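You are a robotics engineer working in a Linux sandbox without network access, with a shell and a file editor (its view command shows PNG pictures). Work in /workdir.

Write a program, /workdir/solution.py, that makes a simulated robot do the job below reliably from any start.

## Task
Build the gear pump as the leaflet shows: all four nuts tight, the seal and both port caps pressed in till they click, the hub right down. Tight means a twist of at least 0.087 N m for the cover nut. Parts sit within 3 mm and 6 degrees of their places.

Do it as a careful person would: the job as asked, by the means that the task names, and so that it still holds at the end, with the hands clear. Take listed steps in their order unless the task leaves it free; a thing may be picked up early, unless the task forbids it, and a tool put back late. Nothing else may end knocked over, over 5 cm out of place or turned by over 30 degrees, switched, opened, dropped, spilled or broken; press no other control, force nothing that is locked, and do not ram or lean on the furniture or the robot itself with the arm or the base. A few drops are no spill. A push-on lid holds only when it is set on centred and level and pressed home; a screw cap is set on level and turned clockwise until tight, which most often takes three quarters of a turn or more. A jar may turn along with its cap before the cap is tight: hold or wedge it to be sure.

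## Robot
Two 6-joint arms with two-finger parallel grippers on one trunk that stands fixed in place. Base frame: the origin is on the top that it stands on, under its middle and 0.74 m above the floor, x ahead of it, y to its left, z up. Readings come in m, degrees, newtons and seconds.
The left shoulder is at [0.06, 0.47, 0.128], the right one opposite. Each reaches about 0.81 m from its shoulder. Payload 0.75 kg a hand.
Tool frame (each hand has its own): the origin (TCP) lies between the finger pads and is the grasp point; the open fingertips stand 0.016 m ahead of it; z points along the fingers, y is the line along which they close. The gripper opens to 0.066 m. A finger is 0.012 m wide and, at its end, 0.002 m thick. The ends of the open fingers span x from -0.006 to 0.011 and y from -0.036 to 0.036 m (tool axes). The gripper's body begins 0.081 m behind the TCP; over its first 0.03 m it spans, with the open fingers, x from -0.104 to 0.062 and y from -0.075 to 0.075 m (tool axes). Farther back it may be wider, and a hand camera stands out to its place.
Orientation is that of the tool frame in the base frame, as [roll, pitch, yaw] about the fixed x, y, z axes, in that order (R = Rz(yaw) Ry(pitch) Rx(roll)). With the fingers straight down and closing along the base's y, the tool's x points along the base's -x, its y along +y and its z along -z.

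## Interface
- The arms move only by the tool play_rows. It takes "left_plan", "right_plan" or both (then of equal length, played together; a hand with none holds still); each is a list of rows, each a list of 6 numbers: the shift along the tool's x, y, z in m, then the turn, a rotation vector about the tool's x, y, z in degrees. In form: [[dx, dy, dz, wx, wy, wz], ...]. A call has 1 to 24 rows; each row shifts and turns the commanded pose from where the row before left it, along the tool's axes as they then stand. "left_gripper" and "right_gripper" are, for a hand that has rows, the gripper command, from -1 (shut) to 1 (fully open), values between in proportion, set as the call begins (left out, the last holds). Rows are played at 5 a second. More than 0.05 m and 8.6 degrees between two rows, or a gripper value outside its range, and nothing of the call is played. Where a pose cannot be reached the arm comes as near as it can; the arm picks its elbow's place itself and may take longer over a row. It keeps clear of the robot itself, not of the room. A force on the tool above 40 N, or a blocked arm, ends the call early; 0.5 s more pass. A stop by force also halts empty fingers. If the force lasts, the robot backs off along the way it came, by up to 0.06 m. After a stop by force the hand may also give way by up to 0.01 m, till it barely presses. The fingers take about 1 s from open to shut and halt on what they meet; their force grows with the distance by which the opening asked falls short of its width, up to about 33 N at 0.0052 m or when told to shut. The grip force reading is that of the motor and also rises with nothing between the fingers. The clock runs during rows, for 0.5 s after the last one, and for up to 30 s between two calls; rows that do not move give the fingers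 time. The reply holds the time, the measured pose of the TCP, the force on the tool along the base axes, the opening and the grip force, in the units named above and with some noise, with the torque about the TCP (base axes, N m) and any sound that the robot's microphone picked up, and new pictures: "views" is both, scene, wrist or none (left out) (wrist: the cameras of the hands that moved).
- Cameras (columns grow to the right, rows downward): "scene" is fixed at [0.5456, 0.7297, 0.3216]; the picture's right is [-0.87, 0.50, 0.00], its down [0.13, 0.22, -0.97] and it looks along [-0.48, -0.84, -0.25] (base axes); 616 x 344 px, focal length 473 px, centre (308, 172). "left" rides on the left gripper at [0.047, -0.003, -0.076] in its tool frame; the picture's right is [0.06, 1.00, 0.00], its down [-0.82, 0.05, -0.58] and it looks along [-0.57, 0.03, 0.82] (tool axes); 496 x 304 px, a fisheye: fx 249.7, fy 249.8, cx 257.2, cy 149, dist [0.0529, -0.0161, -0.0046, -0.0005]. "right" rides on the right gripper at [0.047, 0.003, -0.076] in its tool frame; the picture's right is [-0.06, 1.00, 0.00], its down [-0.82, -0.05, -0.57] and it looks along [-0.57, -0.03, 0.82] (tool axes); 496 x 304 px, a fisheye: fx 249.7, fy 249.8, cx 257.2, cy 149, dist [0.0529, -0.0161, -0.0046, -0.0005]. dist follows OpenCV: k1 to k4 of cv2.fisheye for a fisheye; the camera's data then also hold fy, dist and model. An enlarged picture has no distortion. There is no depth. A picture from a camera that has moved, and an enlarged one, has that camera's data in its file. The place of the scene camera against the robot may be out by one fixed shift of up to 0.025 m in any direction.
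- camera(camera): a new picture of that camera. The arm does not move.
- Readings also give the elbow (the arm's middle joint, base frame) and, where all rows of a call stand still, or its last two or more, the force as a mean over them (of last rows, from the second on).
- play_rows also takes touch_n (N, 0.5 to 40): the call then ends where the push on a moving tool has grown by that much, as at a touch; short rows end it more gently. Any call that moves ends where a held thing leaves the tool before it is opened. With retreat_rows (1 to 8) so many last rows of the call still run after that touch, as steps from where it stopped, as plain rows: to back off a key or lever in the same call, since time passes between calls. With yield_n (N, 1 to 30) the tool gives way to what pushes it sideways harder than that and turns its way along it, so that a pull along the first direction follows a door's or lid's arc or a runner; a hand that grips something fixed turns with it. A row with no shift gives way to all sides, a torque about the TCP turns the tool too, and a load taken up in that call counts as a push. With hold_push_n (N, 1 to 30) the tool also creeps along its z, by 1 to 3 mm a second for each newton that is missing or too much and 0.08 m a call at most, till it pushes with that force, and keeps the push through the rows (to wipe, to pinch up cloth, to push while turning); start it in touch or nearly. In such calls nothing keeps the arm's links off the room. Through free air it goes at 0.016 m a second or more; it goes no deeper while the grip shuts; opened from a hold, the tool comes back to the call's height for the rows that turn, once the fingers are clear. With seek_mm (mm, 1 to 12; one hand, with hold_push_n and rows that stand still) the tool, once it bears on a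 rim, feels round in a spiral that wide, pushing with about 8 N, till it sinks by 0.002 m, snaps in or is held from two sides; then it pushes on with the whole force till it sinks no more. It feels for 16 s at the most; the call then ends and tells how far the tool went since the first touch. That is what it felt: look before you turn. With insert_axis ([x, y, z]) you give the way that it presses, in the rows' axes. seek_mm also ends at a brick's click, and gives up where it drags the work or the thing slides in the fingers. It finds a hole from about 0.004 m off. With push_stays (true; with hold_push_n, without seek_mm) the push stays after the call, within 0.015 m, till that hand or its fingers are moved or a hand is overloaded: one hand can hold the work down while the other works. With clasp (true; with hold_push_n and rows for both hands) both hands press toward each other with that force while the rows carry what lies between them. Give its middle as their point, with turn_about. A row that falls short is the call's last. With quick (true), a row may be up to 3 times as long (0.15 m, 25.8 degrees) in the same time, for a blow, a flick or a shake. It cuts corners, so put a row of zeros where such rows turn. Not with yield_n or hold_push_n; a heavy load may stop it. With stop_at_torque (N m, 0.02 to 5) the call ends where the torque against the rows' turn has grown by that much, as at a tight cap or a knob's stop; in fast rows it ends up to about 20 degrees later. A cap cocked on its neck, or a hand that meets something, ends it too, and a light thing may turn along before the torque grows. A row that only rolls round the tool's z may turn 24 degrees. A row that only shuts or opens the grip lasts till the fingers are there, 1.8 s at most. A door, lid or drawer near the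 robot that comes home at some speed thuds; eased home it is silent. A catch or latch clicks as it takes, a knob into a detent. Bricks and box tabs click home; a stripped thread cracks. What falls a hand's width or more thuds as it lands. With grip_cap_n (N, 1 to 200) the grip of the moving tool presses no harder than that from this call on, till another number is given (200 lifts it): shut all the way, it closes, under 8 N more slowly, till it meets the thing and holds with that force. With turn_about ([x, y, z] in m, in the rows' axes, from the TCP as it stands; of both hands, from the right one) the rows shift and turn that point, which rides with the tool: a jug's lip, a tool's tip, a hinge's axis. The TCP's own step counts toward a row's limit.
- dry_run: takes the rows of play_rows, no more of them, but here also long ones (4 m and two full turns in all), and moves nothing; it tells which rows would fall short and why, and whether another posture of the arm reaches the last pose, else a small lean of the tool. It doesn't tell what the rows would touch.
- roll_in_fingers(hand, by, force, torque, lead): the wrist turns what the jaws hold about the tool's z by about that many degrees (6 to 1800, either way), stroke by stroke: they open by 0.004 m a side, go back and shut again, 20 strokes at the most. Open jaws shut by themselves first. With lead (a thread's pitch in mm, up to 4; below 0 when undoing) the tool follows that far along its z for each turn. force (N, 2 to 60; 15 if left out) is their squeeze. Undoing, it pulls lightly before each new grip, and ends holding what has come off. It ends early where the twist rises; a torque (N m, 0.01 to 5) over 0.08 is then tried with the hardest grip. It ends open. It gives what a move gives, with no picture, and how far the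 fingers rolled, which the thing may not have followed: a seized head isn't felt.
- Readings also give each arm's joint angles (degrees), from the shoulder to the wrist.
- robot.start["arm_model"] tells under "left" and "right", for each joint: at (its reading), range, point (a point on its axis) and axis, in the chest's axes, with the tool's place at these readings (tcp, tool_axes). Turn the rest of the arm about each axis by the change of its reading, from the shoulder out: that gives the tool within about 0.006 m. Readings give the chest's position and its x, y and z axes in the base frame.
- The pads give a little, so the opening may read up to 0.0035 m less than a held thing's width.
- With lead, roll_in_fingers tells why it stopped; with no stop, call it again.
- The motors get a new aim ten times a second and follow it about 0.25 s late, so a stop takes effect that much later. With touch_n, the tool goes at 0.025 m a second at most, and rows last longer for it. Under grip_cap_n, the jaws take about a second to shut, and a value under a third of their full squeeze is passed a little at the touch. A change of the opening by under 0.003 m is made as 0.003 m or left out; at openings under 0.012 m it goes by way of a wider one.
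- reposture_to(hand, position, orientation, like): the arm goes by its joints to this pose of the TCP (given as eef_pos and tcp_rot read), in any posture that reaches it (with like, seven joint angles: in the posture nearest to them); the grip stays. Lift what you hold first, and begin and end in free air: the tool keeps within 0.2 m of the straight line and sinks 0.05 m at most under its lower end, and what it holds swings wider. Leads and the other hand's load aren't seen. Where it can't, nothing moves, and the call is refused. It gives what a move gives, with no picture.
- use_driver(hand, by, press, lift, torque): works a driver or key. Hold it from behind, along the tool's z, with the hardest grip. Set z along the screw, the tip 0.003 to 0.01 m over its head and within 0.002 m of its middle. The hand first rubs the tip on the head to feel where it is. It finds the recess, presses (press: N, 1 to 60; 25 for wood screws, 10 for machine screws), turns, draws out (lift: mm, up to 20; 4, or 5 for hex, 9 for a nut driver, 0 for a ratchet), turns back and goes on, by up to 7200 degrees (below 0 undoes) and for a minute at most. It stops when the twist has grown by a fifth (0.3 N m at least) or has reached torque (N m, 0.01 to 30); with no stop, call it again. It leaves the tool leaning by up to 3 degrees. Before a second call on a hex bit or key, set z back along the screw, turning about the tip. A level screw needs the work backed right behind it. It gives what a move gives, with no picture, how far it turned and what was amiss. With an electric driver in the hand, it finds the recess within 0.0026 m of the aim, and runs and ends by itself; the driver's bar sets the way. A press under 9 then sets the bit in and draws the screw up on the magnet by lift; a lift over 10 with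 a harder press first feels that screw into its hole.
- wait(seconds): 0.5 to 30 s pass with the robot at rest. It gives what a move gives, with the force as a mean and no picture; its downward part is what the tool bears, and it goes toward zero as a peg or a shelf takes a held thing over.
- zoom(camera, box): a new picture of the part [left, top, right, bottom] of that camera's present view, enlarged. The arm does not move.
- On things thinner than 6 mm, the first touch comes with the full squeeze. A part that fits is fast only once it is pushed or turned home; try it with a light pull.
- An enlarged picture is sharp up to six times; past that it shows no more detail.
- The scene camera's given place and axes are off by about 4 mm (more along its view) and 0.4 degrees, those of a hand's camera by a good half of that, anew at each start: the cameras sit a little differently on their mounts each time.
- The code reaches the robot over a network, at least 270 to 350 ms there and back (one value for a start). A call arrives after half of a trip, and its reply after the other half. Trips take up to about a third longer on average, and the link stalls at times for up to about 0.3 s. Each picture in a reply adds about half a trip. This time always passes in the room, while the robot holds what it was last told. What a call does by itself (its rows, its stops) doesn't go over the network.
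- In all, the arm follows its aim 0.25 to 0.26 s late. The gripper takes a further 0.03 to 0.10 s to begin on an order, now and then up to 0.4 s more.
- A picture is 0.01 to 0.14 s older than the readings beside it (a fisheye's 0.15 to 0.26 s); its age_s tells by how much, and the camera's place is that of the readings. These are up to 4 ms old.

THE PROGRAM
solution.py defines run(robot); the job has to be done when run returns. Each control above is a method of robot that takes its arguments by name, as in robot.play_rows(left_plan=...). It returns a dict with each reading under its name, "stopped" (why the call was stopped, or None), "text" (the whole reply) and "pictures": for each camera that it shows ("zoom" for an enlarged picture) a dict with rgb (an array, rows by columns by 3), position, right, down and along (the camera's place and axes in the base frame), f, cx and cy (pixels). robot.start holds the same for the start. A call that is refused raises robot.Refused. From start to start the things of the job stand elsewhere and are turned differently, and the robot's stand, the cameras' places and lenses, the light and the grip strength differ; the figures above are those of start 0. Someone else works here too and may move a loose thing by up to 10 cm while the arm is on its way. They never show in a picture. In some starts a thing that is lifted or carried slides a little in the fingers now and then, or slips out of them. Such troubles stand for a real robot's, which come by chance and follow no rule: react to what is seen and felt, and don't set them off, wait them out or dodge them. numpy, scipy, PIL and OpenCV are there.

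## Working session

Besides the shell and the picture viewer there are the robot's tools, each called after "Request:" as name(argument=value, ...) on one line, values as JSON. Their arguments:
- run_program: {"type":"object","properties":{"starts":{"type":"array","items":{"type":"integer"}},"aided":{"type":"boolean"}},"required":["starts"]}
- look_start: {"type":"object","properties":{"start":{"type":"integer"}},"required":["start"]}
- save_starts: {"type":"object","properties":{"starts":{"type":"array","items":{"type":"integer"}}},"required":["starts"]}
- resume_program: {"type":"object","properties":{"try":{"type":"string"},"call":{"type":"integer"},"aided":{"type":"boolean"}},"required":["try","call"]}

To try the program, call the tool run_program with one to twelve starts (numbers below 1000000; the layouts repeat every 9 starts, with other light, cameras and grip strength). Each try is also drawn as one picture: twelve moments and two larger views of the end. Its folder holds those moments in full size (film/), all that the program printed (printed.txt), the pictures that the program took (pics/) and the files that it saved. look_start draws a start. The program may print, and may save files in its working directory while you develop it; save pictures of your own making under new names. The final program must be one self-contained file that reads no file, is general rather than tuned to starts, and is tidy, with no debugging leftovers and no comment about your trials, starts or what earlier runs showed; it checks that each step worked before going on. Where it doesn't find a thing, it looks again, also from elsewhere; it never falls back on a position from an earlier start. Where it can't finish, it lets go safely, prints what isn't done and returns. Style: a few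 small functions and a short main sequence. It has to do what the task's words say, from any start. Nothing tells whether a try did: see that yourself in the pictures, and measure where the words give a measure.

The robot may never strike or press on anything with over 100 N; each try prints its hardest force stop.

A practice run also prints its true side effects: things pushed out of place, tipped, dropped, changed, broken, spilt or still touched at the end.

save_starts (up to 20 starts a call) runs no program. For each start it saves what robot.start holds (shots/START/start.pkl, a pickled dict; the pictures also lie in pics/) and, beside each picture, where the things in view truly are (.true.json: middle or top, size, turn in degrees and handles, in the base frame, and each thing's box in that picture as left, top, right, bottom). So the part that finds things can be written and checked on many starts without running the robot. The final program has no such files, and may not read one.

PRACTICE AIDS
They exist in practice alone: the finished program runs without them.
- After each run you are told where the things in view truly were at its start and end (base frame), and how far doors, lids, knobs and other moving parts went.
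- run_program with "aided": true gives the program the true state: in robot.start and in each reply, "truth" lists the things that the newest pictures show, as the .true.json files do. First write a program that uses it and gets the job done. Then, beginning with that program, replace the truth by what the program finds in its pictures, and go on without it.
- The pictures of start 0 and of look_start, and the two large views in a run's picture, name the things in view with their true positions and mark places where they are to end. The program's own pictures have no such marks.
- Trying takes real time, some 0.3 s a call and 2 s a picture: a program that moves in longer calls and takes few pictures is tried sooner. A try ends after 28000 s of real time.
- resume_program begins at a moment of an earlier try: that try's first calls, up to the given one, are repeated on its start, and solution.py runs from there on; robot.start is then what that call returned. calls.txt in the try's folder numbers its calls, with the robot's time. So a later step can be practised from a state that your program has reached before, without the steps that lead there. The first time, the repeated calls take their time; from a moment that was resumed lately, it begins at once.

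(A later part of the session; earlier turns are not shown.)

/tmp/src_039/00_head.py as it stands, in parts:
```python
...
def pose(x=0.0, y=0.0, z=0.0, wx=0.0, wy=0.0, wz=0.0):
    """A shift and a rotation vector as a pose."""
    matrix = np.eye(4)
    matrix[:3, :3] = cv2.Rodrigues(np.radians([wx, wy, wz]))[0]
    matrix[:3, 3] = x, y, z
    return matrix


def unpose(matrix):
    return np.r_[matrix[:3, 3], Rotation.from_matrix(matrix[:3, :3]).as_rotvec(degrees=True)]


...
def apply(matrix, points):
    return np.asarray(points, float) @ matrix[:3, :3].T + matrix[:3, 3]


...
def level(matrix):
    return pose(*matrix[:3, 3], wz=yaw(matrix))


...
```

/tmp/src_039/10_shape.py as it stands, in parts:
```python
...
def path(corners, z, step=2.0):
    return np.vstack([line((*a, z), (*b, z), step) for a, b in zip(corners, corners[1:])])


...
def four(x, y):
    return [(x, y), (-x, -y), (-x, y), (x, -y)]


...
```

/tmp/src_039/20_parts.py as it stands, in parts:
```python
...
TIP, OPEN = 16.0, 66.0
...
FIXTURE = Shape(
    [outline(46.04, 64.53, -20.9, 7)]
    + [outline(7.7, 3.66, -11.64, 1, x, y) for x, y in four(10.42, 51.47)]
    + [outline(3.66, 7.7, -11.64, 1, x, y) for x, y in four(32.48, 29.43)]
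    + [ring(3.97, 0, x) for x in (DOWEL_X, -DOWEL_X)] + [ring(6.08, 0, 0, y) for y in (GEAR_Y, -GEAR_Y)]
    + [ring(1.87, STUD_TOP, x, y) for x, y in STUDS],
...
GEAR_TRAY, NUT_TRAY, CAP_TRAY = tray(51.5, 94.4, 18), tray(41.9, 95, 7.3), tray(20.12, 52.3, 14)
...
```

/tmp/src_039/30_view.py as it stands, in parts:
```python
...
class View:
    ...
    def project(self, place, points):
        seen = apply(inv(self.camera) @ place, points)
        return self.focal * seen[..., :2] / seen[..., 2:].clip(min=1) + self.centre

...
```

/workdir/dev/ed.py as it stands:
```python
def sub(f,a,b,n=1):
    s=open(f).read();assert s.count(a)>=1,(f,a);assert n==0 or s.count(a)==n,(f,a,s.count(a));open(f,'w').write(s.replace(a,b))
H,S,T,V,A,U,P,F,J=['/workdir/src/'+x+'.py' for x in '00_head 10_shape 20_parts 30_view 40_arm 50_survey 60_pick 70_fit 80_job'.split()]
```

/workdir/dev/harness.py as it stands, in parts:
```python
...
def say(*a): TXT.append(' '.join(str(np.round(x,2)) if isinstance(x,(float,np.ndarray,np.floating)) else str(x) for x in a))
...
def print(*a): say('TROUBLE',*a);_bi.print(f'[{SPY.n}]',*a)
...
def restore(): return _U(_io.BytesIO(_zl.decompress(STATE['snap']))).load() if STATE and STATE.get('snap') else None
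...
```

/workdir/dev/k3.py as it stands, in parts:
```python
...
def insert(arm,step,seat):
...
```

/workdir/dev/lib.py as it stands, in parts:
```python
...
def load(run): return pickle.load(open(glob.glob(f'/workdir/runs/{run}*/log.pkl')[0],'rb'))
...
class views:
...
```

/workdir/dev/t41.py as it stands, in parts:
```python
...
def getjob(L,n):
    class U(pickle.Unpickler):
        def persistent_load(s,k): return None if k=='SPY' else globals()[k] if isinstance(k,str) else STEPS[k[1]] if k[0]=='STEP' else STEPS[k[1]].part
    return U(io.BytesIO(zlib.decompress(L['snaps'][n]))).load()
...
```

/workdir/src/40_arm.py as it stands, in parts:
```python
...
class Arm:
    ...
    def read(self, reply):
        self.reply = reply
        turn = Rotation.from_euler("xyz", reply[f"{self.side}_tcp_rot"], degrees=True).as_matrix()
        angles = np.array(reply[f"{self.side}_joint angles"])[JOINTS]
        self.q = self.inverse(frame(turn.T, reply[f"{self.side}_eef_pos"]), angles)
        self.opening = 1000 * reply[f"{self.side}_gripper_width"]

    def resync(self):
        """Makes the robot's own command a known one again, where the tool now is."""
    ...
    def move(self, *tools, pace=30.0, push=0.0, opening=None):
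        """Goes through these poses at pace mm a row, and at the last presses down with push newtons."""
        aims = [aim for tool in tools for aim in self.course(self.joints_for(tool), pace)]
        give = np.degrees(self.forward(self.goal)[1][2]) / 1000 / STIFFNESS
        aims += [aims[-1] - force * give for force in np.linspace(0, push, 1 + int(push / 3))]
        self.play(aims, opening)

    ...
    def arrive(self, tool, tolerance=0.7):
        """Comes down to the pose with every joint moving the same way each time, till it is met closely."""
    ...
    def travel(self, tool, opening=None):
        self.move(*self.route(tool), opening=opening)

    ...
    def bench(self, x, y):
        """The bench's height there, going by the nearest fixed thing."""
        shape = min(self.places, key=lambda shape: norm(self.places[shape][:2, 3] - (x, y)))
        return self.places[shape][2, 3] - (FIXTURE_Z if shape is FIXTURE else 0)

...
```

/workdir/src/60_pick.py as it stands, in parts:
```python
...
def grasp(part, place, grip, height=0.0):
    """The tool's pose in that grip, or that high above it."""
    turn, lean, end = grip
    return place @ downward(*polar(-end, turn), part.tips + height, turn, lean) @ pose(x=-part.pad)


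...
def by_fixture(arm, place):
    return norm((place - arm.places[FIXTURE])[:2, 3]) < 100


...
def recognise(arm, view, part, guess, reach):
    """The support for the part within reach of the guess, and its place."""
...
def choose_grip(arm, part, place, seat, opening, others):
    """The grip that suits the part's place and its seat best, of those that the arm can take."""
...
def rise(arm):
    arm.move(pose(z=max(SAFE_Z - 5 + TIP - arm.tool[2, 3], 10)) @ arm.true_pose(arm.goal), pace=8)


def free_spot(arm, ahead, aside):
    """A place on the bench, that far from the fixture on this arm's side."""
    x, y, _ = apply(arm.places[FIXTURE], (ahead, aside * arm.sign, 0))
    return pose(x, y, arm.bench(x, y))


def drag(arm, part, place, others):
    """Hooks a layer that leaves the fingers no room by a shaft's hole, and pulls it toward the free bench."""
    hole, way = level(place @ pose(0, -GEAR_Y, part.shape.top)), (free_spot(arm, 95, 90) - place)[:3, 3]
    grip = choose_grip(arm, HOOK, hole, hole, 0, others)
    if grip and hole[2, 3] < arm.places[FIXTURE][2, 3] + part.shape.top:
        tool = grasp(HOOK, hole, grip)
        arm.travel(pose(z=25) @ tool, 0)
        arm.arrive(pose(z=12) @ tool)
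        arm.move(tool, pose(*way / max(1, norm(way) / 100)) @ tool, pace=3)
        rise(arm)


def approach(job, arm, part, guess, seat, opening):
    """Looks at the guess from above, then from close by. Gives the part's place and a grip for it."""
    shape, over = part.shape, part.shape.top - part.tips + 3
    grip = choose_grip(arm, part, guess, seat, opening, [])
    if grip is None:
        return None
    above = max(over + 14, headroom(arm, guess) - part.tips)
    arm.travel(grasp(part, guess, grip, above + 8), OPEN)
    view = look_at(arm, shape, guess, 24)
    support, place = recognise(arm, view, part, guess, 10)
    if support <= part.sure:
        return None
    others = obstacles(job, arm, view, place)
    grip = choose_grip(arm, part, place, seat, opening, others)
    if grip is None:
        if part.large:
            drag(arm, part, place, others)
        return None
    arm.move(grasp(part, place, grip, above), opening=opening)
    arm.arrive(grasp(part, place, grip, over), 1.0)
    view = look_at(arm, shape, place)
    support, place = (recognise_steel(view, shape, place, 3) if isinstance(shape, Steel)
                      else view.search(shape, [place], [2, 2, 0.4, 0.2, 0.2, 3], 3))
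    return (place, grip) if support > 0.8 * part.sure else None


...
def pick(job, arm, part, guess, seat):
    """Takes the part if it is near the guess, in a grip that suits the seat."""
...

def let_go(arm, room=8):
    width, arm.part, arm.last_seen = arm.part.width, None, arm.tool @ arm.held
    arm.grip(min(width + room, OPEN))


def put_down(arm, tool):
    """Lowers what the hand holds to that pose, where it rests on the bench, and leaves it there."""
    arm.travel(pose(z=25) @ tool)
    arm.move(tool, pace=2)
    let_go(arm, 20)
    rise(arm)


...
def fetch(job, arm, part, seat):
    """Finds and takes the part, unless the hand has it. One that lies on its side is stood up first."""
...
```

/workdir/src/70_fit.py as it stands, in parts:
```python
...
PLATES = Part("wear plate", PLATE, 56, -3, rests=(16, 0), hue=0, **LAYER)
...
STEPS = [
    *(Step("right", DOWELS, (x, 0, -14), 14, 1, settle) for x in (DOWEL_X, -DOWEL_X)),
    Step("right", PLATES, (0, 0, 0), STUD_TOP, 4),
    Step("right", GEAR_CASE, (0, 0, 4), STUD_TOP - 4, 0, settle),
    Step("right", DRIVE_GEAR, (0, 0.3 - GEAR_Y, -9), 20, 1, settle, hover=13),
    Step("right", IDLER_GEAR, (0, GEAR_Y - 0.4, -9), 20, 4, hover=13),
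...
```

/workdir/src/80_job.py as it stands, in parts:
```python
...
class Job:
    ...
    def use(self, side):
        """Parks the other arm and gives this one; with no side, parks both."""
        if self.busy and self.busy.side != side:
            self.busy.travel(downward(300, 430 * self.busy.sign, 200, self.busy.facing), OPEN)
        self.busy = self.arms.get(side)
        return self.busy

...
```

View /tmp/a.png

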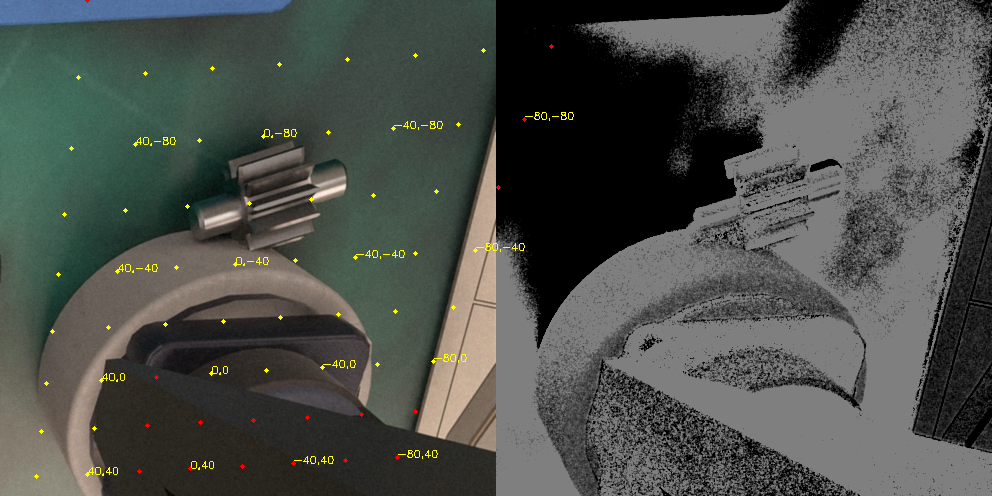

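```bash
cd /workdir; cat build.sh; cat dev/j.py; grep -c "GRIP hole" runs/03[678]*/trace.txt; grep "search@13[25]" runs/041_start619/trace.txt | sort -k12 | tail -4; grep -n "^ *12[0-6] " runs/041_start619/trace.txt; sed -n 118,128p runs/041_start619/calls.txt | cut -c1-200
```

```text
#!/bin/bash
# build.sh [test.py] : dev build (with harness); build.sh final : clean build
cd /workdir
if [ "$1" = final ]; then cat src/[0-9]*.py > solution.py; else
cat src/[0-9]*.py | sed 's/^def run(robot)/def main(robot)/' > solution.py; cat dev/harness.py "$@" >> solution.py; fi
python3 -m py_compile solution.py && wc -l solution.py
_i0=install
def install(job,step):
    snap(job);say('STEP',STEPS.index(step),step.part.name,'t',SPY.clock);_i0(job,step)
_m0=main
def main(robot):
    job=restore()
    if job is None: return _m0(robot)
    for a in job.arms.values(): a.read(robot.start)
    try:
        for step in STEPS:
            if step not in job.fitted: install(job,step)
    except (Trouble,robot.Refused) as t: print('Stopped',t)
    withdraw(job)
runs/036_start600/trace.txt:0
runs/036_start601/trace.txt:0
runs/036_start602/trace.txt:0
runs/036_start603/trace.txt:0
runs/036_start604/trace.txt:0
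runs/036_start605/trace.txt:0
runs/036_start606/trace.txt:0
runs/036_start607/trace.txt:0
runs/036_start608/trace.txt:0
runs/036_start609/trace.txt:0
runs/037_start610/trace.txt:1
runs/037_start611/trace.txt:0
runs/037_start612/trace.txt:0
runs/037_start613/trace.txt:1
runs/037_start614/trace.txt:0
runs/037_start615/trace.txt:0
runs/037_start616/trace.txt:0
runs/037_start617/trace.txt:0
runs/038_start610/trace.txt:0
runs/038_start613/trace.txt:0
runs/038_start616/trace.txt:0
runs/038_start618/trace.txt:0
runs/038_start619/trace.txt:3
runs/038_start620/trace.txt:0
    search@132 PLATE [ 166.8 -167.9   16.7    0.1] d [-0.8 -2.1  2.5  0.   0.   0.1] sup 0.95
    search@132 PLATE [ 167.  -164.5   11.8    0.1] d [-0.6 -8.7 13.6  0.2 -0.   0.1] sup 0.92
    search@135 PLATE [ 156.5 -297.1   15.5    1.7] d [ 1.  -3.1 -0.3  0.  -0.  -0.3] sup 0.96
    search@132 PLATE [ 154.7 -292.3    5.1    2.1] d [ 1.2  1.4 -9.1  0.  -0.  -1.9] sup 0.74
262:  120 t280.9 r mv [ 159.7 -290.8   38.6] err [-1.5 -0.7 -0.9] [-0.1  0.3 -0. ] F [-1.5, -1.1, -3.1] w 52.1 
264:  121 reach True 8 [111.  19.  25.] q [84. 33. 79. -2. 68. -5.]
267:  124 grip 18.0 -> w 18.0 f 0.2 [ 157.8 -291.5   38.3]
268:  125 t289.1 r mv [ 158.6 -291.8  114.9] err [-1.  -0.4 -0.6] [0.2 0.  0.2] F [0.0, -1.6, -3.6] w 18.0 
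269:  126 t294.0 r mv [110.5   6.1 115. ] err [-1.3 -0.7 -2. ] [-0.6  0.2 -0.1] F [-1.6, -5.5, -1.0] w 65.5 
118 276.1 s play_rows
119 277.9 s play_rows
120 280.9 s play_rows
121 281.4 s dry_run
122 282.6 s play_rows
123 283.8 s reposture_to
124 285.1 s play_rows
125 289.1 s play_rows
126 294.0 s play_rows
127 294.3 s zoom
128 298.3 s play_rows
```

```bash
cd /workdir; cat dev/k3.py; echo ------; cat dev/k3a.py; echo -----; cat dev/k3b.py; sed -n 1,65p src/00_head.py
```

```text
_in0=insert;DROPS=None
def insert(arm,step,seat):
    i=STEPS.index(step)
    if i in DROPS:
        DROPS.remove(i)
        tool=arm.route(arm.placing(best_turn(arm,seat),80))
        aims=[a for t in tool for a in arm.course(arm.joints_for(t),30)]
        d=RNG.uniform(*DIST);far=[norm((arm.true_pose(a)@arm.held-seat)[:2,3]) for a in aims]
        k=next((k for k,f in enumerate(far) if f<d),len(aims)-1)
        arm.play(aims[:k+1]);say('DROP at',np.round((arm.tool@arm.held-arm.places[FIXTURE])[:3,3]));at=arm.tool@arm.held
        arm.play([aims[k]]*2,min(66,arm.part.width+20))
        arm.last_seen,arm.part=at,None;arm.resync()
        T=arm.robot.camera(camera='scene').get('truth',[])+arm.robot.camera(camera=arm.side).get('truth',[])
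        say('TRUE',sorted({(x['name'],tuple(np.round(np.array(x['centre'])*1000-(115,15,0)).tolist()),x.get('tilt')) for x in T if 'centre' in x and step.part.name.split()[-1] in x['name'] and abs(x['centre'][0]-.123)>.0015}))
        raise Trouble('dropped')
    _in0(arm,step,seat)
def main(robot):
    global DROPS,RNG
    RNG=np.random.default_rng(int(robot.start['pictures']['scene']['rgb'].sum()))
    DROPS=sorted(set(plan(RNG)));last=max(DROPS);say('PLAN',DROPS)
    job=Job(robot)
    for side in (('left','right') if last>6 else ('right',)): survey(job.use(side))
    for i in ORDER:
        try: install(job,STEPS[i])
        except Trouble as t:
            print('FAILED',t);return
        if i==last: break
    _bi.print('RECOVERED')
_p0=pick
class Enough(Exception): pass
def pick(*a):
    if SPY.n>CAP: raise Enough()
    return _p0(*a)
_i1=install
def install(job,step):
    global CAP
    CAP=SPY.n+260;_i1(job,step)
------
ORDER=2,3,4,6,7;DIST=25,95
def plan(r): return [int(r.choice([2,3,6,6,7]))]
-----
ORDER=2,3,6;DIST=40,190
def plan(r): return [int(r.choice([2,6])),6]
_d0=drag
def drag(arm,part,place,others):
    say('DRAG',np.round(unpose(place)));_d0(arm,part,place,others)
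"""Builds the gear pump. Lengths are in mm, angles in degrees, poses are 4 x 4 matrices."""
from dataclasses import dataclass, replace
from itertools import product

import cv2
import numpy as np
from numpy.linalg import inv, norm
from scipy.spatial import ConvexHull
from scipy.spatial.transform import Rotation


class Trouble(Exception):
    """A step did not work out."""


# ---------------------------------------------------------------- geometry

def pose(x=0.0, y=0.0, z=0.0, wx=0.0, wy=0.0, wz=0.0):
    """A shift and a rotation vector as a pose."""
    matrix = np.eye(4)
    matrix[:3, :3] = cv2.Rodrigues(np.radians([wx, wy, wz]))[0]
    matrix[:3, 3] = x, y, z
    return matrix


def unpose(matrix):
    return np.r_[matrix[:3, 3], Rotation.from_matrix(matrix[:3, :3]).as_rotvec(degrees=True)]


def frame(axes, origin):
    """The pose with these (rounded) axes and this origin, which is given in metres."""
    u, _, v = np.linalg.svd(np.array(axes, float).T)
    matrix = pose(*np.multiply(origin, 1000))
    matrix[:3, :3] = u @ v
    return matrix


def apply(matrix, points):
    return np.asarray(points, float) @ matrix[:3, :3].T + matrix[:3, 3]


def yaw(matrix):
    return np.degrees(np.arctan2(matrix[1, 0], matrix[0, 0]))


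def wrap(angle, period=360):
    return (angle + period / 2) % period - period / 2


def polar(radius, angle):
    return np.stack([radius * np.cos(np.radians(angle)), radius * np.sin(np.radians(angle))], -1)


def level(matrix):
    return pose(*matrix[:3, 3], wz=yaw(matrix))


def variants(place, turns=(0,), rises=(0,)):
    return [pose(z=rise) @ place @ pose(wz=turn) for turn in turns for rise in rises]


def first(items):
    return items[0]
```

```bash
cd /workdir; sed -n 222,268p runs/041_start619/trace.txt | cut -c1-200; grep -h "grip 0.0 -> w 5" runs/041_*/trace.txt runs/034_*/trace.txt | awk '{print $6}' | sort -n | uniq -c | tr '\n' ' '
```

```text
    fit@96 DOWEL [92.2  5.8 65.3 -0.9] d [-0.1  0.4 -0.5  0.6  0.2 -0.7] sup 0.13
    fit@96 DOWEL [91.9  5.2 68.3 -2.9] d [-0.5 -0.4 -0.2 -0.6  0.9 -2.6] sup 0.12
    fit@96 DOWEL [92.   5.7 62.3 -2.2] d [-0.3  0.4 -1.   0.4  0.6 -1.9] sup 0.35
    fit@96 DOWEL [92.5  5.1 60.9  0.2] d [ 0.1 -0.5 -0.1 -1.  -0.1  0.4] sup 0.18
    fit@96 DOWEL [92.1  6.3 58.1 -1.8] d [-0.3  0.8 -0.1  1.1  0.5 -1.5] sup 0.2
  HAND [ 0.1  0.3 -0.1] [ 0.5 -0.2 -0.4]
  97 t231.9 r ARR [89.9 20.4 65.4] err [-0.3 -0.2 -1.1] [-0.4  0.1  0.1] F [1.2, 1.1, 2.6] w 6.7 
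  98 t235.1 r mv [89.9 20.4 54.9] err [ 0.1  0.1 -0.9] [-0.4 -0.   0.1] F [1.4, 0.4, 1.5] w 6.7 
  99 t237.4 r mv [89.9 20.4 47.4] err [ 0.5 -0.1 -1.4] [-0.4 -0.   0. ] F [1.0, 1.6, 5.0] w 6.7 
  LOWER True -0.41
  100 t239.3 r mv [89.9 20.4 46.4] err [ 0.7  0.3 -0.5] [-0.1 -0.   0. ] F [0.6, 3.9, 12.4] w 6.7 {'push': 6}
  101 t240.8 r mv [89.9 20.4 45.8] err [0.7 0.3 0.1] [-0.1 -0.   0. ] F [0.5, -2.5, 4.5] w 6.7 
  102 grip 16.0 -> w 16.6 f 0.0 [90.7 21.  45.9]
  103 t246.5 r mv [ 89.9  20.4 114.9] err [-2.   0.1 -2.5] [-0.3  0.   0.2] F [-0.5, -0.4, -3.7] w 16.6 
  104 t248.8 r mv [ 90.    6.1 115. ] err [ 0.8  0.3 -0.2] [-0.2  0.3 -0.5] F [-0.2, 9.1, -0.3] w 65.8 
  105 look f952
    search@105 DOWEL [89.8 15.5 18.6  0. ] d [-0.3 -0.7 -4.9 -0.  -0.   0. ] sup 0.74
CHECK dowel least 0 [-0.3 -0.7  3.1 -0.  -0.   0. ]
SNAP 105
STEP 2 wear plate t 248.8
  107 t256.0 r mv [ 140. -330.  220.] err [-0.1  1.3  1.5] [ 0.5 -0.   0.1] F [-0.6, 3.4, 1.3] w 65.8 
  108 look f390
    search@108 PLATE [ 167.1 -168.5   16.5    0. ] d [ 0.  -1.7  2.3  0.   0.   0. ] sup 0.95
    search@108 PLATE [ 158.9 -292.4   15.7    1.9] d [-0.2  0.4  1.5  0.  -0.   1.9] sup 0.96
    search@108 PLATE [ 167.7 -165.1   11.4    0. ] d [-1.5 -8.2 13.2  0.1 -0.   0. ] sup 0.92
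    search@108 PLATE [ 159.  -292.    13.9    1.9] d [-0.1 -5.1 15.7  0.1 -0.   1.9] sup 0.96
  SPOT PLATE [ 140 -280] [[159.0, -292.0, 16.0], [167.0, -169.0, 16.0], [168.0, -165.0, 11.0]] cpu 1.92
  109 reach True 7 [ 159. -289.   13.] q [ 61. -13. 147.  -2.  46. -30.]
  GRIP wear plate (270, 0, 0) clear 9.0 cpu 0.03
  110 t262.2 r mv [ 158.8 -289.4   44.2] err [0.2 0.6 2.6] [ 0.3 -0.4  0.3] F [0.4, 0.9, 3.4] w 65.8 
  111 look f434
    search@111 PLATE [ 159.8 -293.5   16.2    1.6] d [ 0.9 -1.1  0.6  0.1 -0.  -0.3] sup 0.96
  112 reach True 7 [ 160. -291.   13.] q [ 61. -14. 147.  -2.  46. -30.]
  GRIP wear plate (270, 0, 0) clear 9.0 cpu 0.05
  113 t264.9 r mv [ 159.7 -290.6   36.7] err [ 1.9 -0.1  1.5] [ 0.2 -0.2  0. ] F [0.2, 1.5, 2.7] w 65.8 
  116 t273.3 r ARR [ 159.7 -290.6   22.7] err [-0.6  0.3  0.2] [ 0.1 -0.   0.1] F [2.2, -0.1, 2.7] w 65.8 
  117 look f426
    search@117 PLATE [ 159.7 -293.8   16.6    1.6] d [-0.  -0.3  0.4  0.1 -0.1  0. ] sup 0.95
  118 t276.1 r mv [ 159.7 -290.8   13.6] err [-0.4  0.1 -0.5] [-0. -0.  0.] F [0.6, 0.5, 2.8] w 65.8 
  119 grip 0.0 -> w 55.7 f 29.8 [ 158.9 -291.1   12.5]
  120 t280.9 r mv [ 159.7 -290.8   38.6] err [-1.5 -0.7 -0.9] [-0.1  0.3 -0. ] F [-1.5, -1.1, -3.1] w 52.1 
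  PICK wear plate True
  121 reach True 8 [111.  19.  25.] q [84. 33. 79. -2. 68. -5.]
   # 122 play_rows stopped in row 1 (right hand): the held thing left the tool; the commanded pose is now the measured one
TROUBLE the right arm had to stop: the wear plate slipped out; trying again
  124 grip 18.0 -> w 18.0 f 0.2 [ 157.8 -291.5   38.3]
  125 t289.1 r mv [ 158.6 -291.8  114.9] err [-1.  -0.4 -0.6] [0.2 0.  0.2] F [0.0, -1.6, -3.6] w 18.0 
      6 55.6      10 55.7      39 55.8      32 55.9       5 56.0 
```

```bash
cd /workdir; cat > dev/t93.py <<'E'
from t41 import *
L=load('041_start619');V=views(L);ns=sorted(L['snaps']);job=getjob(L,ns[2]);arm=job.arms['right'];arm.bumps=[]
print(ns,{str(s is GEAR_TRAY):p[:3,3] for s,p in arm.places.items()},arm.bench(156,-297))
for n in (132,135):
  v=V[n];s,p=recognise(arm,v,PLATES,pose(156,-294,15,wz=2),10);print(n,s,unpose(p))
  print(apply(p,[(x,y,0) for x,y in four(28,47)]))
print(free_spot(arm,95,90)[:3,3],free_spot(arm,52,97)[:3,3])
E
cd dev; python3 t93.py; cd ..; sed -n 1,200p dev/harness.py | grep -n "def snap" -A22; grep -h "GRIP hole" -B8 -A14 runs/038_start619/trace.txt | grep -v search@ | cut -c1-170 | head -80
```

```text
[46, 78, 105] {'False': array([240.33,  17.68,   2.35]), 'True': array([  42.19, -210.83,   -1.81])} -1.809403610379783
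132 0.9549161022975365 [ 155.34 -294.13   15.53   -0.08  -20.44    1.88]
[[ 180.06 -246.25   24.97]
 [ 130.62 -342.01    6.09]
 [ 127.62 -248.06    5.42]
 [ 183.06 -340.2    25.64]]
135 0.96082362669041 [ 156.47 -297.13   15.5     0.06  -20.43    1.59]
[[ 181.42 -249.39   25.09]
 [ 131.53 -344.86    5.92]
 [ 128.96 -250.9     5.55]
 [ 183.99 -343.35   25.46]]
[205.53 -73.88   2.35] [162.53 -80.88  -0.49]
83:def snap(obj):
84-    b=_io.BytesIO();_P(b).dump(obj);SNAPS[SPY.n]=_zl.compress(b.getvalue());say('SNAP',SPY.n)
85-def restore(): return _U(_io.BytesIO(_zl.decompress(STATE['snap']))).load() if STATE and STATE.get('snap') else None
86-def dump():
87-    _pk.dump(dict(log=LOG,ev=EV,start=SPY.start,snaps=SNAPS),open('log.pkl','wb'));open('trace.txt','w').write('\n'.join(TXT)+'\n')
88-def run(robot):
89-    global SPY,STATE
90-    SPY=Spy(robot);t=_tm.time()
91-    if robot.start['clock']>0:
92-        STATE=_pk.loads(_zl.decompress(_b64.b64decode(STATE_B64)));SPY.n=STATE['n']
93-        SPY.start=dict(STATE['start'],**{k:v for k,v in robot.start.items() if k not in('pictures','arm_model')})
94-    try: main(SPY)
95-    except Exception: _bi.print(_tb.format_exc()[-250:]);say(_tb.format_exc())
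96-    finally: _bi.print('calls',SPY.n,'clock',SPY.clock,'real',round(_tm.time()-t));dump()
  53 reach True 7 [169. -10.   6.] q [ 68.  36.  80.  17.  72. -28.]
  GRIP wear plate (270, 0, 0) clear 9.0 cpu 0.03
  54 t125.3 r mv [204.8 -10.6 106.4] err [ 5.6 -2.  -4.2] [ 0.3  0.  -0.5] F [0.6, 0.9, 2.0] w 65.8 
  55 look f632
  GRIP wear plate None clear None cpu 0.03
DRAG [170. -14.  10.   0.  19.   0.]
  56 reach True 7 [171. -24.   9.] q [ 76.  29.  90.  -2.  62. -14.]
  GRIP hole (270, 0, 0) clear 2.75 cpu 0.04
  57 t130.3 r mv [171.5 -23.6  34.1] err [ 2.1  0.4 -1. ] [-0.   0.3 -0.4] F [1.6, 1.2, 2.0] w 0.0 
  61 t143.8 r ARR [171.5 -23.6  21.1] err [ 0.3 -0.3 -0.6] [-0.2 -0.1  0.2] F [0.3, -0.4, 1.6] w 0.0 
  63 t153.8 r mv [207.2 -83.5   1.2] err [-1.5  2.7  3.8] [ 0.7 -0.2 -0. ] F [1.4, 5.9, 0.5] w 0.0 
  64 t158.9 r mv [207.2 -83.5 111.2] err [ 0.1 -2.6 -3.8] [-0.3  0.   0.2] F [-0.7, 0.2, -4.1] w 0.0 
  PICK wear plate False
  65 reach True 7 [ 166. -165.   10.] q [ 71.   7. 124.  -2.  49. -18.]
  GRIP wear plate (270, 0, 0) clear 9.0 cpu 0.03
  66 t163.1 r mv [ 166.  -165.4   41.7] err [-2.2 -0.6  0.5] [ 0.3 -0.2 -0.5] F [1.4, 1.6, 2.3] w 66.0 
  67 look f432
  68 reach True 7 [ 168. -167.   13.] q [ 70.   6. 124.  -2.  50. -19.]
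  GRIP wear plate (270, 0, 0) clear 9.0 cpu 0.05
  69 t165.7 r mv [ 167.7 -166.6   37. ] err [-0.3 -1.1  0.4] [ 0.2 -0.2 -0.5] F [-0.7, 1.0, 2.7] w 66.0 
  71 t171.7 r ARR [ 167.7 -166.6   23. ] err [-0.5 -0.9  0.2] [-0.2  0.  -0. ] F [1.0, -0.5, 2.8] w 66.0 
--
  129 reach True 7 [183. -28.   1.] q [ 70.  30.  90.   8.  62. -15.]
  GRIP wear plate (90, 0, 0) clear 9.0 cpu 0.03
  130 t320.7 r mv [199.8 -31.8 111. ] err [1.5 2.6 1.8] [ 0.3 -0.3 -0.2] F [0.6, -0.6, 1.6] w 63.8 
  131 look f652
  GRIP wear plate None clear None cpu 0.04
DRAG [182. -33.   4.  13.  -2. 171.]
  132 reach True 7 [184. -17.   4.] q [ 75.  31.  87.  -2.  62. -21.]
  GRIP hole (105, 0, 0) clear 9.0 cpu 0.04
  133 t325.4 r mv [184.5 -16.6  28.9] err [1.  1.8 4.2] [ 0.5 -0.3 -0. ] F [1.4, 1.0, 2.3] w 0.0 
  135 t331.9 r ARR [184.5 -16.6  15.9] err [ 0.3  0.2 -0.5] [ 0.1 -0.   0. ] F [0.2, 2.1, 2.6] w 0.0 
  137 t340.0 r mv [208.2 -57.    1.6] err [-1.   2.7  4.1] [ 0.6 -0.1 -0.3] F [0.8, 7.4, -1.4] w 0.0 
  138 t345.1 r mv [208.2 -57.  110.9] err [ 1.7  1.  -2.2] [-0.   0.1 -0.1] F [0.0, -1.6, -4.1] w 0.0 
  PICK wear plate False
  139 reach True 7 [182. -32.   5.] q [ 70.  29.  90.   9.  63. -15.]
  GRIP wear plate (90, 0, 0) clear 9.0 cpu 0.02
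  140 t348.2 r mv [199.5 -34.5 111. ] err [2.4 1.6 1.8] [ 0.4 -0.3 -0.3] F [0.9, 1.7, 2.6] w 66.0 
  141 look f644
  142 reach True 7 [187. -64.  -3.] q [ 73.  24. 101.  -2.  55. -10.]
  GRIP wear plate (90, 0, -22) clear 2.21 cpu 0.05
  143 t352.5 r mv [186.1 -65.2  96.9] err [ 0.   0.5 -0.1] [0.3 0.1 0.1] F [2.6, 7.6, 0.0] w 66.0 
--
  163 reach True 7 [197. -16.   7.] q [ 81.  29.  92. -23.  57.  -2.]
  GRIP wear plate (270, 0, 0) clear 9.0 cpu 0.03
  164 t395.7 r mv [164.1 -18.3 107.3] err [-4.4 -2.3 -4. ] [0.1 0.7 0.2] F [0.9, 2.0, 2.9] w 65.8 
  165 look f631
  GRIP wear plate None clear None cpu 0.03
DRAG [197. -20.   9.   0. -18.   5.]
  166 reach True 7 [197. -30.   8.] q [ 73.  29.  90.  -2.  61. -21.]
  GRIP hole (270, 0, 0) clear 9.0 cpu 0.04
  167 t400.7 r mv [196.9 -30.   32.9] err [ 0.5 -2.3 -1.3] [ 0.1  0.4 -0.2] F [-1.0, 0.9, 2.3] w 0.0 
  172 t417.8 r ARR [196.9 -30.   19.9] err [ 0.3  0.2 -0.1] [-0.1  0.  -0.1] F [1.5, 1.6, 2.4] w 0.0 
  174 t426.3 r mv [205.7 -83.5   1.4] err [-0.1  3.9  4.1] [ 0.8 -0.2 -0.3] F [1.0, 6.8, 2.0] w 0.0 
  175 t431.4 r mv [205.7 -83.5 110.9] err [-0.2 -1.7 -3.2] [-0.5 -0.1 -0.2] F [-0.8, 0.0, -3.9] w 0.0 
  PICK wear plate False
  176 t434.3 r mv [148.8 -65.  220. ] err [-1.6 -0.4  0.6] [-0.2 -0.2 -0.1] F [0.2, -3.4, -4.1] w 66.0 
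  177 look f390
  SPOT PLATE [149. -15.] [[198.0, -61.0, 1.0]] cpu 3.44
```

```bash
cd /workdir; python3 - <<'E'
import json,glob
for s in range(9):
    o={}
    for f in glob.glob(f'shots/{s}/pics/*.true.json'):
        d=json.load(open(f))
        for t in (d if isinstance(d,list) else d.get('things',d.get('truth',[]))):
            if any(k in t['name'] for k in('case','plate','front','hub')): o[(t['name'],tuple(round(1000*x) for x in t.get('centre',t.get('middle',t.get('top')))))]=1
    print(s,sorted(o))
E
python3 - <<'E'
import glob,cv2,numpy as np,pickle
ims=[]
import sys
sys.path.insert(0,'/workdir/dev')
E
cd dev; python3 - <<'E'
from t41 import *
ims=[]
for r in ('041_start613','041_start621','041_start625','041_start408'):
    L=load(r);ns=sorted(L['snaps']);V=views(L);n=min(k for k in V if k>ns[2]);v=V[n];im=v.rgb.copy()
    for x in range(100,341,40):
      for y in range(-400,1,40):
        u=v.project(np.eye(4),np.array([x,y,0.]));cv2.circle(im,(int(u[0]),int(u[1])),2,(255,255,0),-1)
        if x%80==20 and y%80==0: cv2.putText(im,f'{x},{y}',(int(u[0]),int(u[1])),0,.35,(255,255,0))
    ims.append(im)
cv2.imwrite('/tmp/a.png',np.hstack(ims)[...,::-1])
E
```

```text
0 [('coupling hub', (55, 271, 11)), ('front cover', (63, 146, 10)), ('gear case', (265, -132, 10)), ('wear plate', (170, -299, 18)), ('wear plate', (175, -166, 18))]
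1 [('coupling hub', (79, 271, 11)), ('front cover', (-26, 144, 10)), ('gear case', (290, -146, 10)), ('wear plate', (169, -169, 18)), ('wear plate', (174, -298, 18))]
2 [('coupling hub', (74, 294, 11)), ('front cover', (-14, 212, 10)), ('gear case', (267, -210, 10)), ('wear plate', (164, -168, 18)), ('wear plate', (170, -299, 18))]
3 [('coupling hub', (81, 215, 11)), ('front cover', (-39, 118, 10)), ('gear case', (248, -118, 10)), ('wear plate', (157, -184, 17)), ('wear plate', (170, -299, 18))]
4 [('coupling hub', (33, 282, 11)), ('front cover', (2, 153, 10)), ('gear case', (269, -94, 10)), ('wear plate', (169, -305, 18)), ('wear plate', (170, -171, 18))]
5 [('coupling hub', (1, 334, 11)), ('front cover', (12, 148, 10)), ('gear case', (274, -197, 10)), ('wear plate', (170, -299, 18)), ('wear plate', (179, -170, 18))]
6 [('front cover', (57, 164, 10)), ('gear case', (297, -101, 10)), ('wear plate', (170, -171, 18)), ('wear plate', (176, -303, 18))]
7 [('coupling hub', (74, 269, 11)), ('front cover', (-6, 215, 10)), ('gear case', (257, -138, 10)), ('wear plate', (162, -295, 18)), ('wear plate', (170, -171, 18))]
8 [('coupling hub', (66, 318, 11)), ('front cover', (14, 181, 10)), ('gear case', (260, -227, 10)), ('wear plate', (167, -169, 18)), ('wear plate', (170, -299, 18))]
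```

View /tmp/a.png

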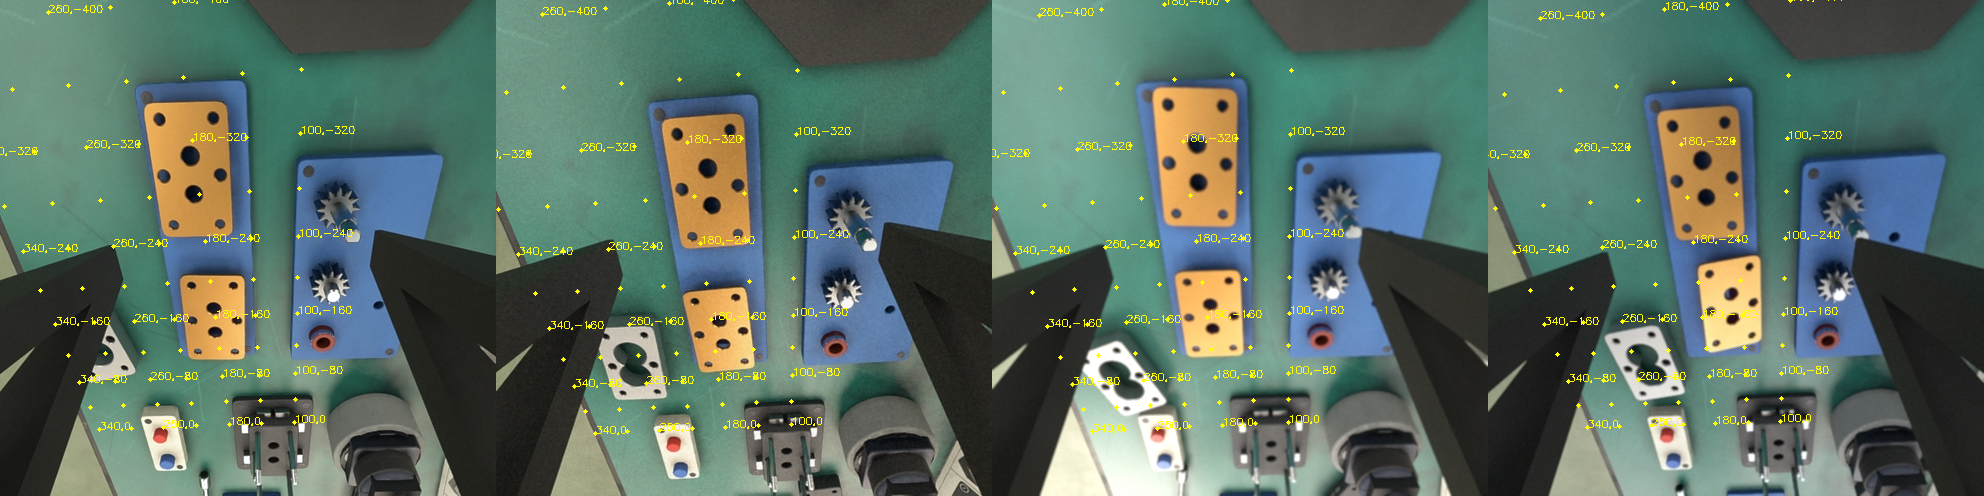

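```bash
cd /workdir; cp -r src /tmp/src_041; cd dev; python3 - <<'E'
from ed import *
sub(P,'''def approach(job,''','''def lay_flat(arm, part, place, others):
    """Lifts a layer that leans too far for a square grip with upright fingers, and lays it on the free bench."""
    upright = pose(z=3.5 - 28 * abs(place[2, 0])) @ level(place)
    grip = choose_grip(arm, part, upright, upright, OPEN, others)
    if grip:
        tool, foot = grasp(part, upright, grip), upright[:3, 3] - (0, 0, 4.5 + 47 * abs(place[2, 1]))
        arm.arrive(pose(z=40) @ tool, 1.0)
        arm.move(tool, pace=3)
        arm.grip(0)
        put_down(arm, pose(*free_spot(arm, 145, 355)[:3, 3] - foot) @ tool)


def approach(job,''')
sub(P,'''            drag(arm, part, place, others)
''','''            (drag if by_fixture(arm, place) else lay_flat)(arm, part, place, others)
''')
sub(P,'''def let_go(arm, room=8):
    width, arm.part, arm.last_seen = arm.part.width, None, arm.tool @ arm.held
    arm.grip(min(width + room, OPEN))
''','''def let_go(arm, room=8):
    if arm.part:
        arm.part, arm.last_seen = None, arm.tool @ arm.held
    arm.grip(min(arm.opening + 1 + room, OPEN))
''')
E
cd ..; grep -n "STATE_B64" dev/*.py dev/*.sh | cut -c1-220; grep -h "grip 0.0 -> w" runs/041_start613/trace.txt | awk '{printf "%s ",$6}' | cut -c1-600
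```

```text
dev/harness.py:92:        STATE=_pk.loads(_zl.decompress(_b64.b64decode(STATE_B64)));SPY.n=STATE['n']
dev/last_good.py:1300:        STATE=_pk.loads(_zl.decompress(_b64.b64decode(STATE_B64)));SPY.n=STATE['n']
dev/mkstate.py:5:open('/workdir/dev/state.py','w').write(f'STATE_B64="{s}"\n');print(len(s),sorted(L.get('snaps',{})))
dev/state.py:1:STATE_B64="eJzNuXVYlF/XNkx3SJeEKCXdzaDEEBLS3QMD0t0tCAwlqYQiJSoh0jV0h4QgjYB0d/ONhL+67/u5n+84vu99rz9m9lxr7XWude61do0/UsK8HNzV4xPPCEF2cjZ2dI7/1UR1craztweZxStCkJxB7s7xWmUIcHCm1namz4RoONg4MKxB5s6GIJC5ob2dkxCNLg
6.4 6.4 55.9 55.9 11.0 11.0 55.9 55.9 15.2 15.4 15.4 15.4 9.2 9.0 9.0 9.2 9.0 9.0 9.0 9.0 9.0 9.2 9.0 9.0 9.2 9.0 9.0 9.0 9.0 9.2 9.0 9.0 9.0 9.0 9.0 9.2 9.0 9.2 9.0 9.2 9.0 9.2 9.0 9.0 9.0 9.0 9.0 9.0 9.2 9.0 9.0 9.0 9.0 9.0 9.2 9.2 9.0 9.2 9.0 9.0 9.0 9.0 9.0 9.2 9.2 14.5 16.6 20.0 28.8 
```

```bash
cd /workdir/dev; python3 - <<'E'
from ed import *
sub(P,'''def let_go(arm, room=8):
    if arm.part:
        arm.part, arm.last_seen = None, arm.tool @ arm.held
    arm.grip(min(arm.opening + 1 + room, OPEN))
''','''def let_go(arm, room=8):
    width, arm.part, arm.last_seen = arm.part.width, None, arm.tool @ arm.held
    arm.grip(min(width + room, OPEN))
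''')
sub(P,'''        put_down(arm, pose(*free_spot(arm, 145, 355)[:3, 3] - foot) @ tool)
''','''        tool = pose(*free_spot(arm, 145, 355)[:3, 3] - foot) @ tool
        arm.travel(pose(z=25) @ tool)
        arm.move(tool, pace=2)
        arm.grip(OPEN)
        rise(arm)
''')
E
cat mkstate.py; cat > k4.py <<'E'
_i0=install
def install(job,step):
    say('STEP',STEPS.index(step),step.part.name,'t',SPY.clock);_i0(job,step)
_l0=lay_flat
def lay_flat(arm,part,place,others):
    say('LAY',np.round(unpose(place)));_l0(arm,part,place,others)
def main(robot):
    job=restore()
    for a in job.arms.values(): a.read(robot.start)
    arm=job.use('right');arm.resync();arm.bumps=[];arm.command=18/33-1
    pick(job,arm,PLATES,pose(155,-294,15.5,0,-20,2),arm.places[FIXTURE])
    for i in 2,6: install(job,STEPS[i])
    _bi.print('RECOVERED')
E
```

```text
import sys,glob,pickle,zlib,base64
L=pickle.load(open(glob.glob(f'/workdir/runs/{sys.argv[1]}*/log.pkl')[0],'rb'));n=int(sys.argv[2])
st=dict(L['start']);st['pictures']={k:{a:b for a,b in p.items() if a!='rgb'} for k,p in st['pictures'].items()}
s=base64.b64encode(zlib.compress(pickle.dumps(dict(start=st,n=n,snap=L.get('snaps',{}).get(n))))).decode()
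open('/workdir/dev/state.py','w').write(f'STATE_B64="{s}"\n');print(len(s),sorted(L.get('snaps',{})))
```

```bash
cd /workdir; python3 - <<'E'
import re
s=open('dev/mkstate.py').read().replace("snap=L.get('snaps',{}).get(n)","snap=L['snaps'][max(k for k in L['snaps'] if k<=n)]");open('dev/mkstate.py','w').write(s)
s=open('dev/k4.py').read().replace("    for i in 2,6: install(job,STEPS[i])\n","    install(job,STEPS[2]);arm.last_seen=None;fetch(job,arm,PLATES,arm.places[FIXTURE])\n");open('dev/k4.py','w').write(s)
E
python3 dev/mkstate.py 041_start619 125; ./build.sh dev/state.py dev/k4.py
```

```text
17400 [46, 78, 105]
1530 solution.py
```

Request:
resume_program(try="041_start619", call=125)

```text
start 619: the program ran to its end; ended at 295 s after 3 calls; force stops 0; side effects: gear drive is still touched; picture: runs/042_start619/film.png
truly, at the start (base frame, m): drive gear middle [0.069, -0.275, 0.045], turned 90.0 degrees; idler gear middle [0.069, -0.21, 0.027], turned 90.0 degrees; wear plate middle [0.162, -0.295, 0.018], turned 92.0 degrees; wear plate middle [0.17, -0.171, 0.018], turned 90.0 degrees; thick washer middle [0.123, 0.171, 0.018], turned 90.0 degrees; thick washer middle [0.123, 0.217, 0.018], turned 90.0 degrees; thick washer middle [0.123, 0.263, 0.018], turned 90.0 degrees; thick washer middle [0.123, 0.309, 0.018], turned 90.0 degrees; gear case middle [0.257, -0.138, 0.01], turned 75.0 degrees; front cover middle [-0.006, 0.215, 0.01], turned 106.0 degrees; coupling hub middle [0.074, 0.269, 0.011], turned 90.0 degrees; cover nut middle [0.175, 0.184, 0.013], turned 105.0 degrees; cover nut middle [0.154, 0.213, 0.013], turned 88.0 degrees; cover nut middle [0.178, 0.241, 0.013], turned 91.0 degrees; cover nut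 middle [0.169, 0.298, 0.013], turned 83.0 degrees; shaft seal middle [0.069, -0.146, 0.02], turned 90.0 degrees
truly, at the end (base frame, m): drive gear middle [0.066, -0.275, 0.045], turned 90.0 degrees; idler gear middle [0.069, -0.21, 0.027], turned 90.0 degrees; dowel pin middle [0.135, 0.015, 0.04], turned 90.0 degrees; wear plate middle [0.157, -0.297, 0.017], turned 92.0 degrees; dowel pin middle [0.094, 0.015, 0.04], turned 90.0 degrees; wear plate middle [0.17, -0.171, 0.018], turned 90.0 degrees; thick washer middle [0.123, 0.171, 0.018], turned 90.0 degrees; thick washer middle [0.123, 0.217, 0.018], turned 90.0 degrees; thick washer middle [0.123, 0.263, 0.018], turned 90.0 degrees; thick washer middle [0.123, 0.309, 0.018], turned 90.0 degrees; gear case middle [0.257, -0.138, 0.01], turned 75.0 degrees; front cover middle [-0.006, 0.215, 0.01], turned 106.0 degrees; coupling hub middle [0.074, 0.269, 0.011], turned 90.0 degrees; cover nut middle [0.175, 0.184, 0.013], turned 105.0 degrees; cover nut middle [0.154, 0.213, 0.013], turned 88.0 degrees; cover nut middle [0.178, 0.241, 0.013], turned 91.0 degrees
l0(arm,*a,**k);v.opening=arm.opening;return v
  File "solution.py", line 1033, in lay_flat
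    upright = pose(z=3.5 - 28 * abs(place[2, 0])) @ level(place)
                                    ~~~~~^^^^^^
IndexError: invalid index to scalar variable.

calls 128 clock 295.2 real 5
```

```bash
cd /workdir/dev; python3 - <<'E'
from ed import *
sub(P,"grip = choose_grip(arm, part, guess, seat, opening, [])","grip = choose_grip(arm, part, level(guess), seat, opening, [])")
sub(P,"arm.travel(grasp(part, guess, grip, above + 8), OPEN)","arm.travel(grasp(part, level(guess), grip, above + 8), OPEN)")
E
sed -i 's/_l0/_lf0/g' k4.py; cd ..; ./build.sh dev/state.py dev/k4.py
```

```text
1530 solution.py
```

Request:
resume_program(try="041_start619", call=125)

```text
start 619: the program ran to its end; ended at 576 s after 187 calls; force stops 0; side effects: none; picture: runs/043_start619/film.png
truly, at the start (base frame, m): drive gear middle [0.069, -0.275, 0.045], turned 90.0 degrees; idler gear middle [0.069, -0.21, 0.027], turned 90.0 degrees; wear plate middle [0.162, -0.295, 0.018], turned 92.0 degrees; wear plate middle [0.17, -0.171, 0.018], turned 90.0 degrees; thick washer middle [0.123, 0.171, 0.018], turned 90.0 degrees; thick washer middle [0.123, 0.217, 0.018], turned 90.0 degrees; thick washer middle [0.123, 0.263, 0.018], turned 90.0 degrees; thick washer middle [0.123, 0.309, 0.018], turned 90.0 degrees; gear case middle [0.257, -0.138, 0.01], turned 75.0 degrees; front cover middle [-0.006, 0.215, 0.01], turned 106.0 degrees; coupling hub middle [0.074, 0.269, 0.011], turned 90.0 degrees; cover nut middle [0.175, 0.184, 0.013], turned 105.0 degrees; cover nut middle [0.154, 0.213, 0.013], turned 88.0 degrees; cover nut middle [0.178, 0.241, 0.013], turned 91.0 degrees; cover nut middle [0.169, 0.298, 0.013], turned 83.0 degrees; shaft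 seal middle [0.069, -0.146, 0.02], turned 90.0 degrees
truly, at the end (base frame, m): drive gear middle [0.069, -0.275, 0.045], turned 90.0 degrees; idler gear middle [0.069, -0.21, 0.027], turned 90.0 degrees; dowel pin middle [0.135, 0.015, 0.04], turned 89.0 degrees; wear plate middle [0.262, -0.343, 0.028], turned 130.0 degrees; dowel pin middle [0.094, 0.015, 0.04], turned 89.0 degrees; wear plate middle [0.115, 0.015, 0.032], turned 90.0 degrees; thick washer middle [0.123, 0.171, 0.018], turned 90.0 degrees; thick washer middle [0.123, 0.217, 0.018], turned 90.0 degrees; thick washer middle [0.123, 0.263, 0.018], turned 90.0 degrees; thick washer middle [0.123, 0.309, 0.018], turned 90.0 degrees; gear case middle [0.257, -0.138, 0.01], turned 75.0 degrees; front cover middle [-0.006, 0.215, 0.01], turned 106.0 degrees; coupling hub middle [0.074, 0.269, 0.011], turned 90.0 degrees; cover nut middle [0.175, 0.184, 0.013], turned 105.0 degrees; cover nut middle [0.154, 0.213, 0.013], turned 88.0 degrees; cover nut middle [0.178, 0.241, 0.013], turned 91.0 degrees
[143] the right arm had to stop: the wear plate slipped out; trying again
                                             ~~~~~^^^^^^^^^^^^^^^^^^^^^^^^^^^^^^^^^^^^
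  File "solution.py", line 1142, in fetch
    raise Trouble(f"no {part.name} could be found and taken")
<run_path>.Trouble: no wear plate could be found and taken

calls 312 clock 575.0 real 498
```

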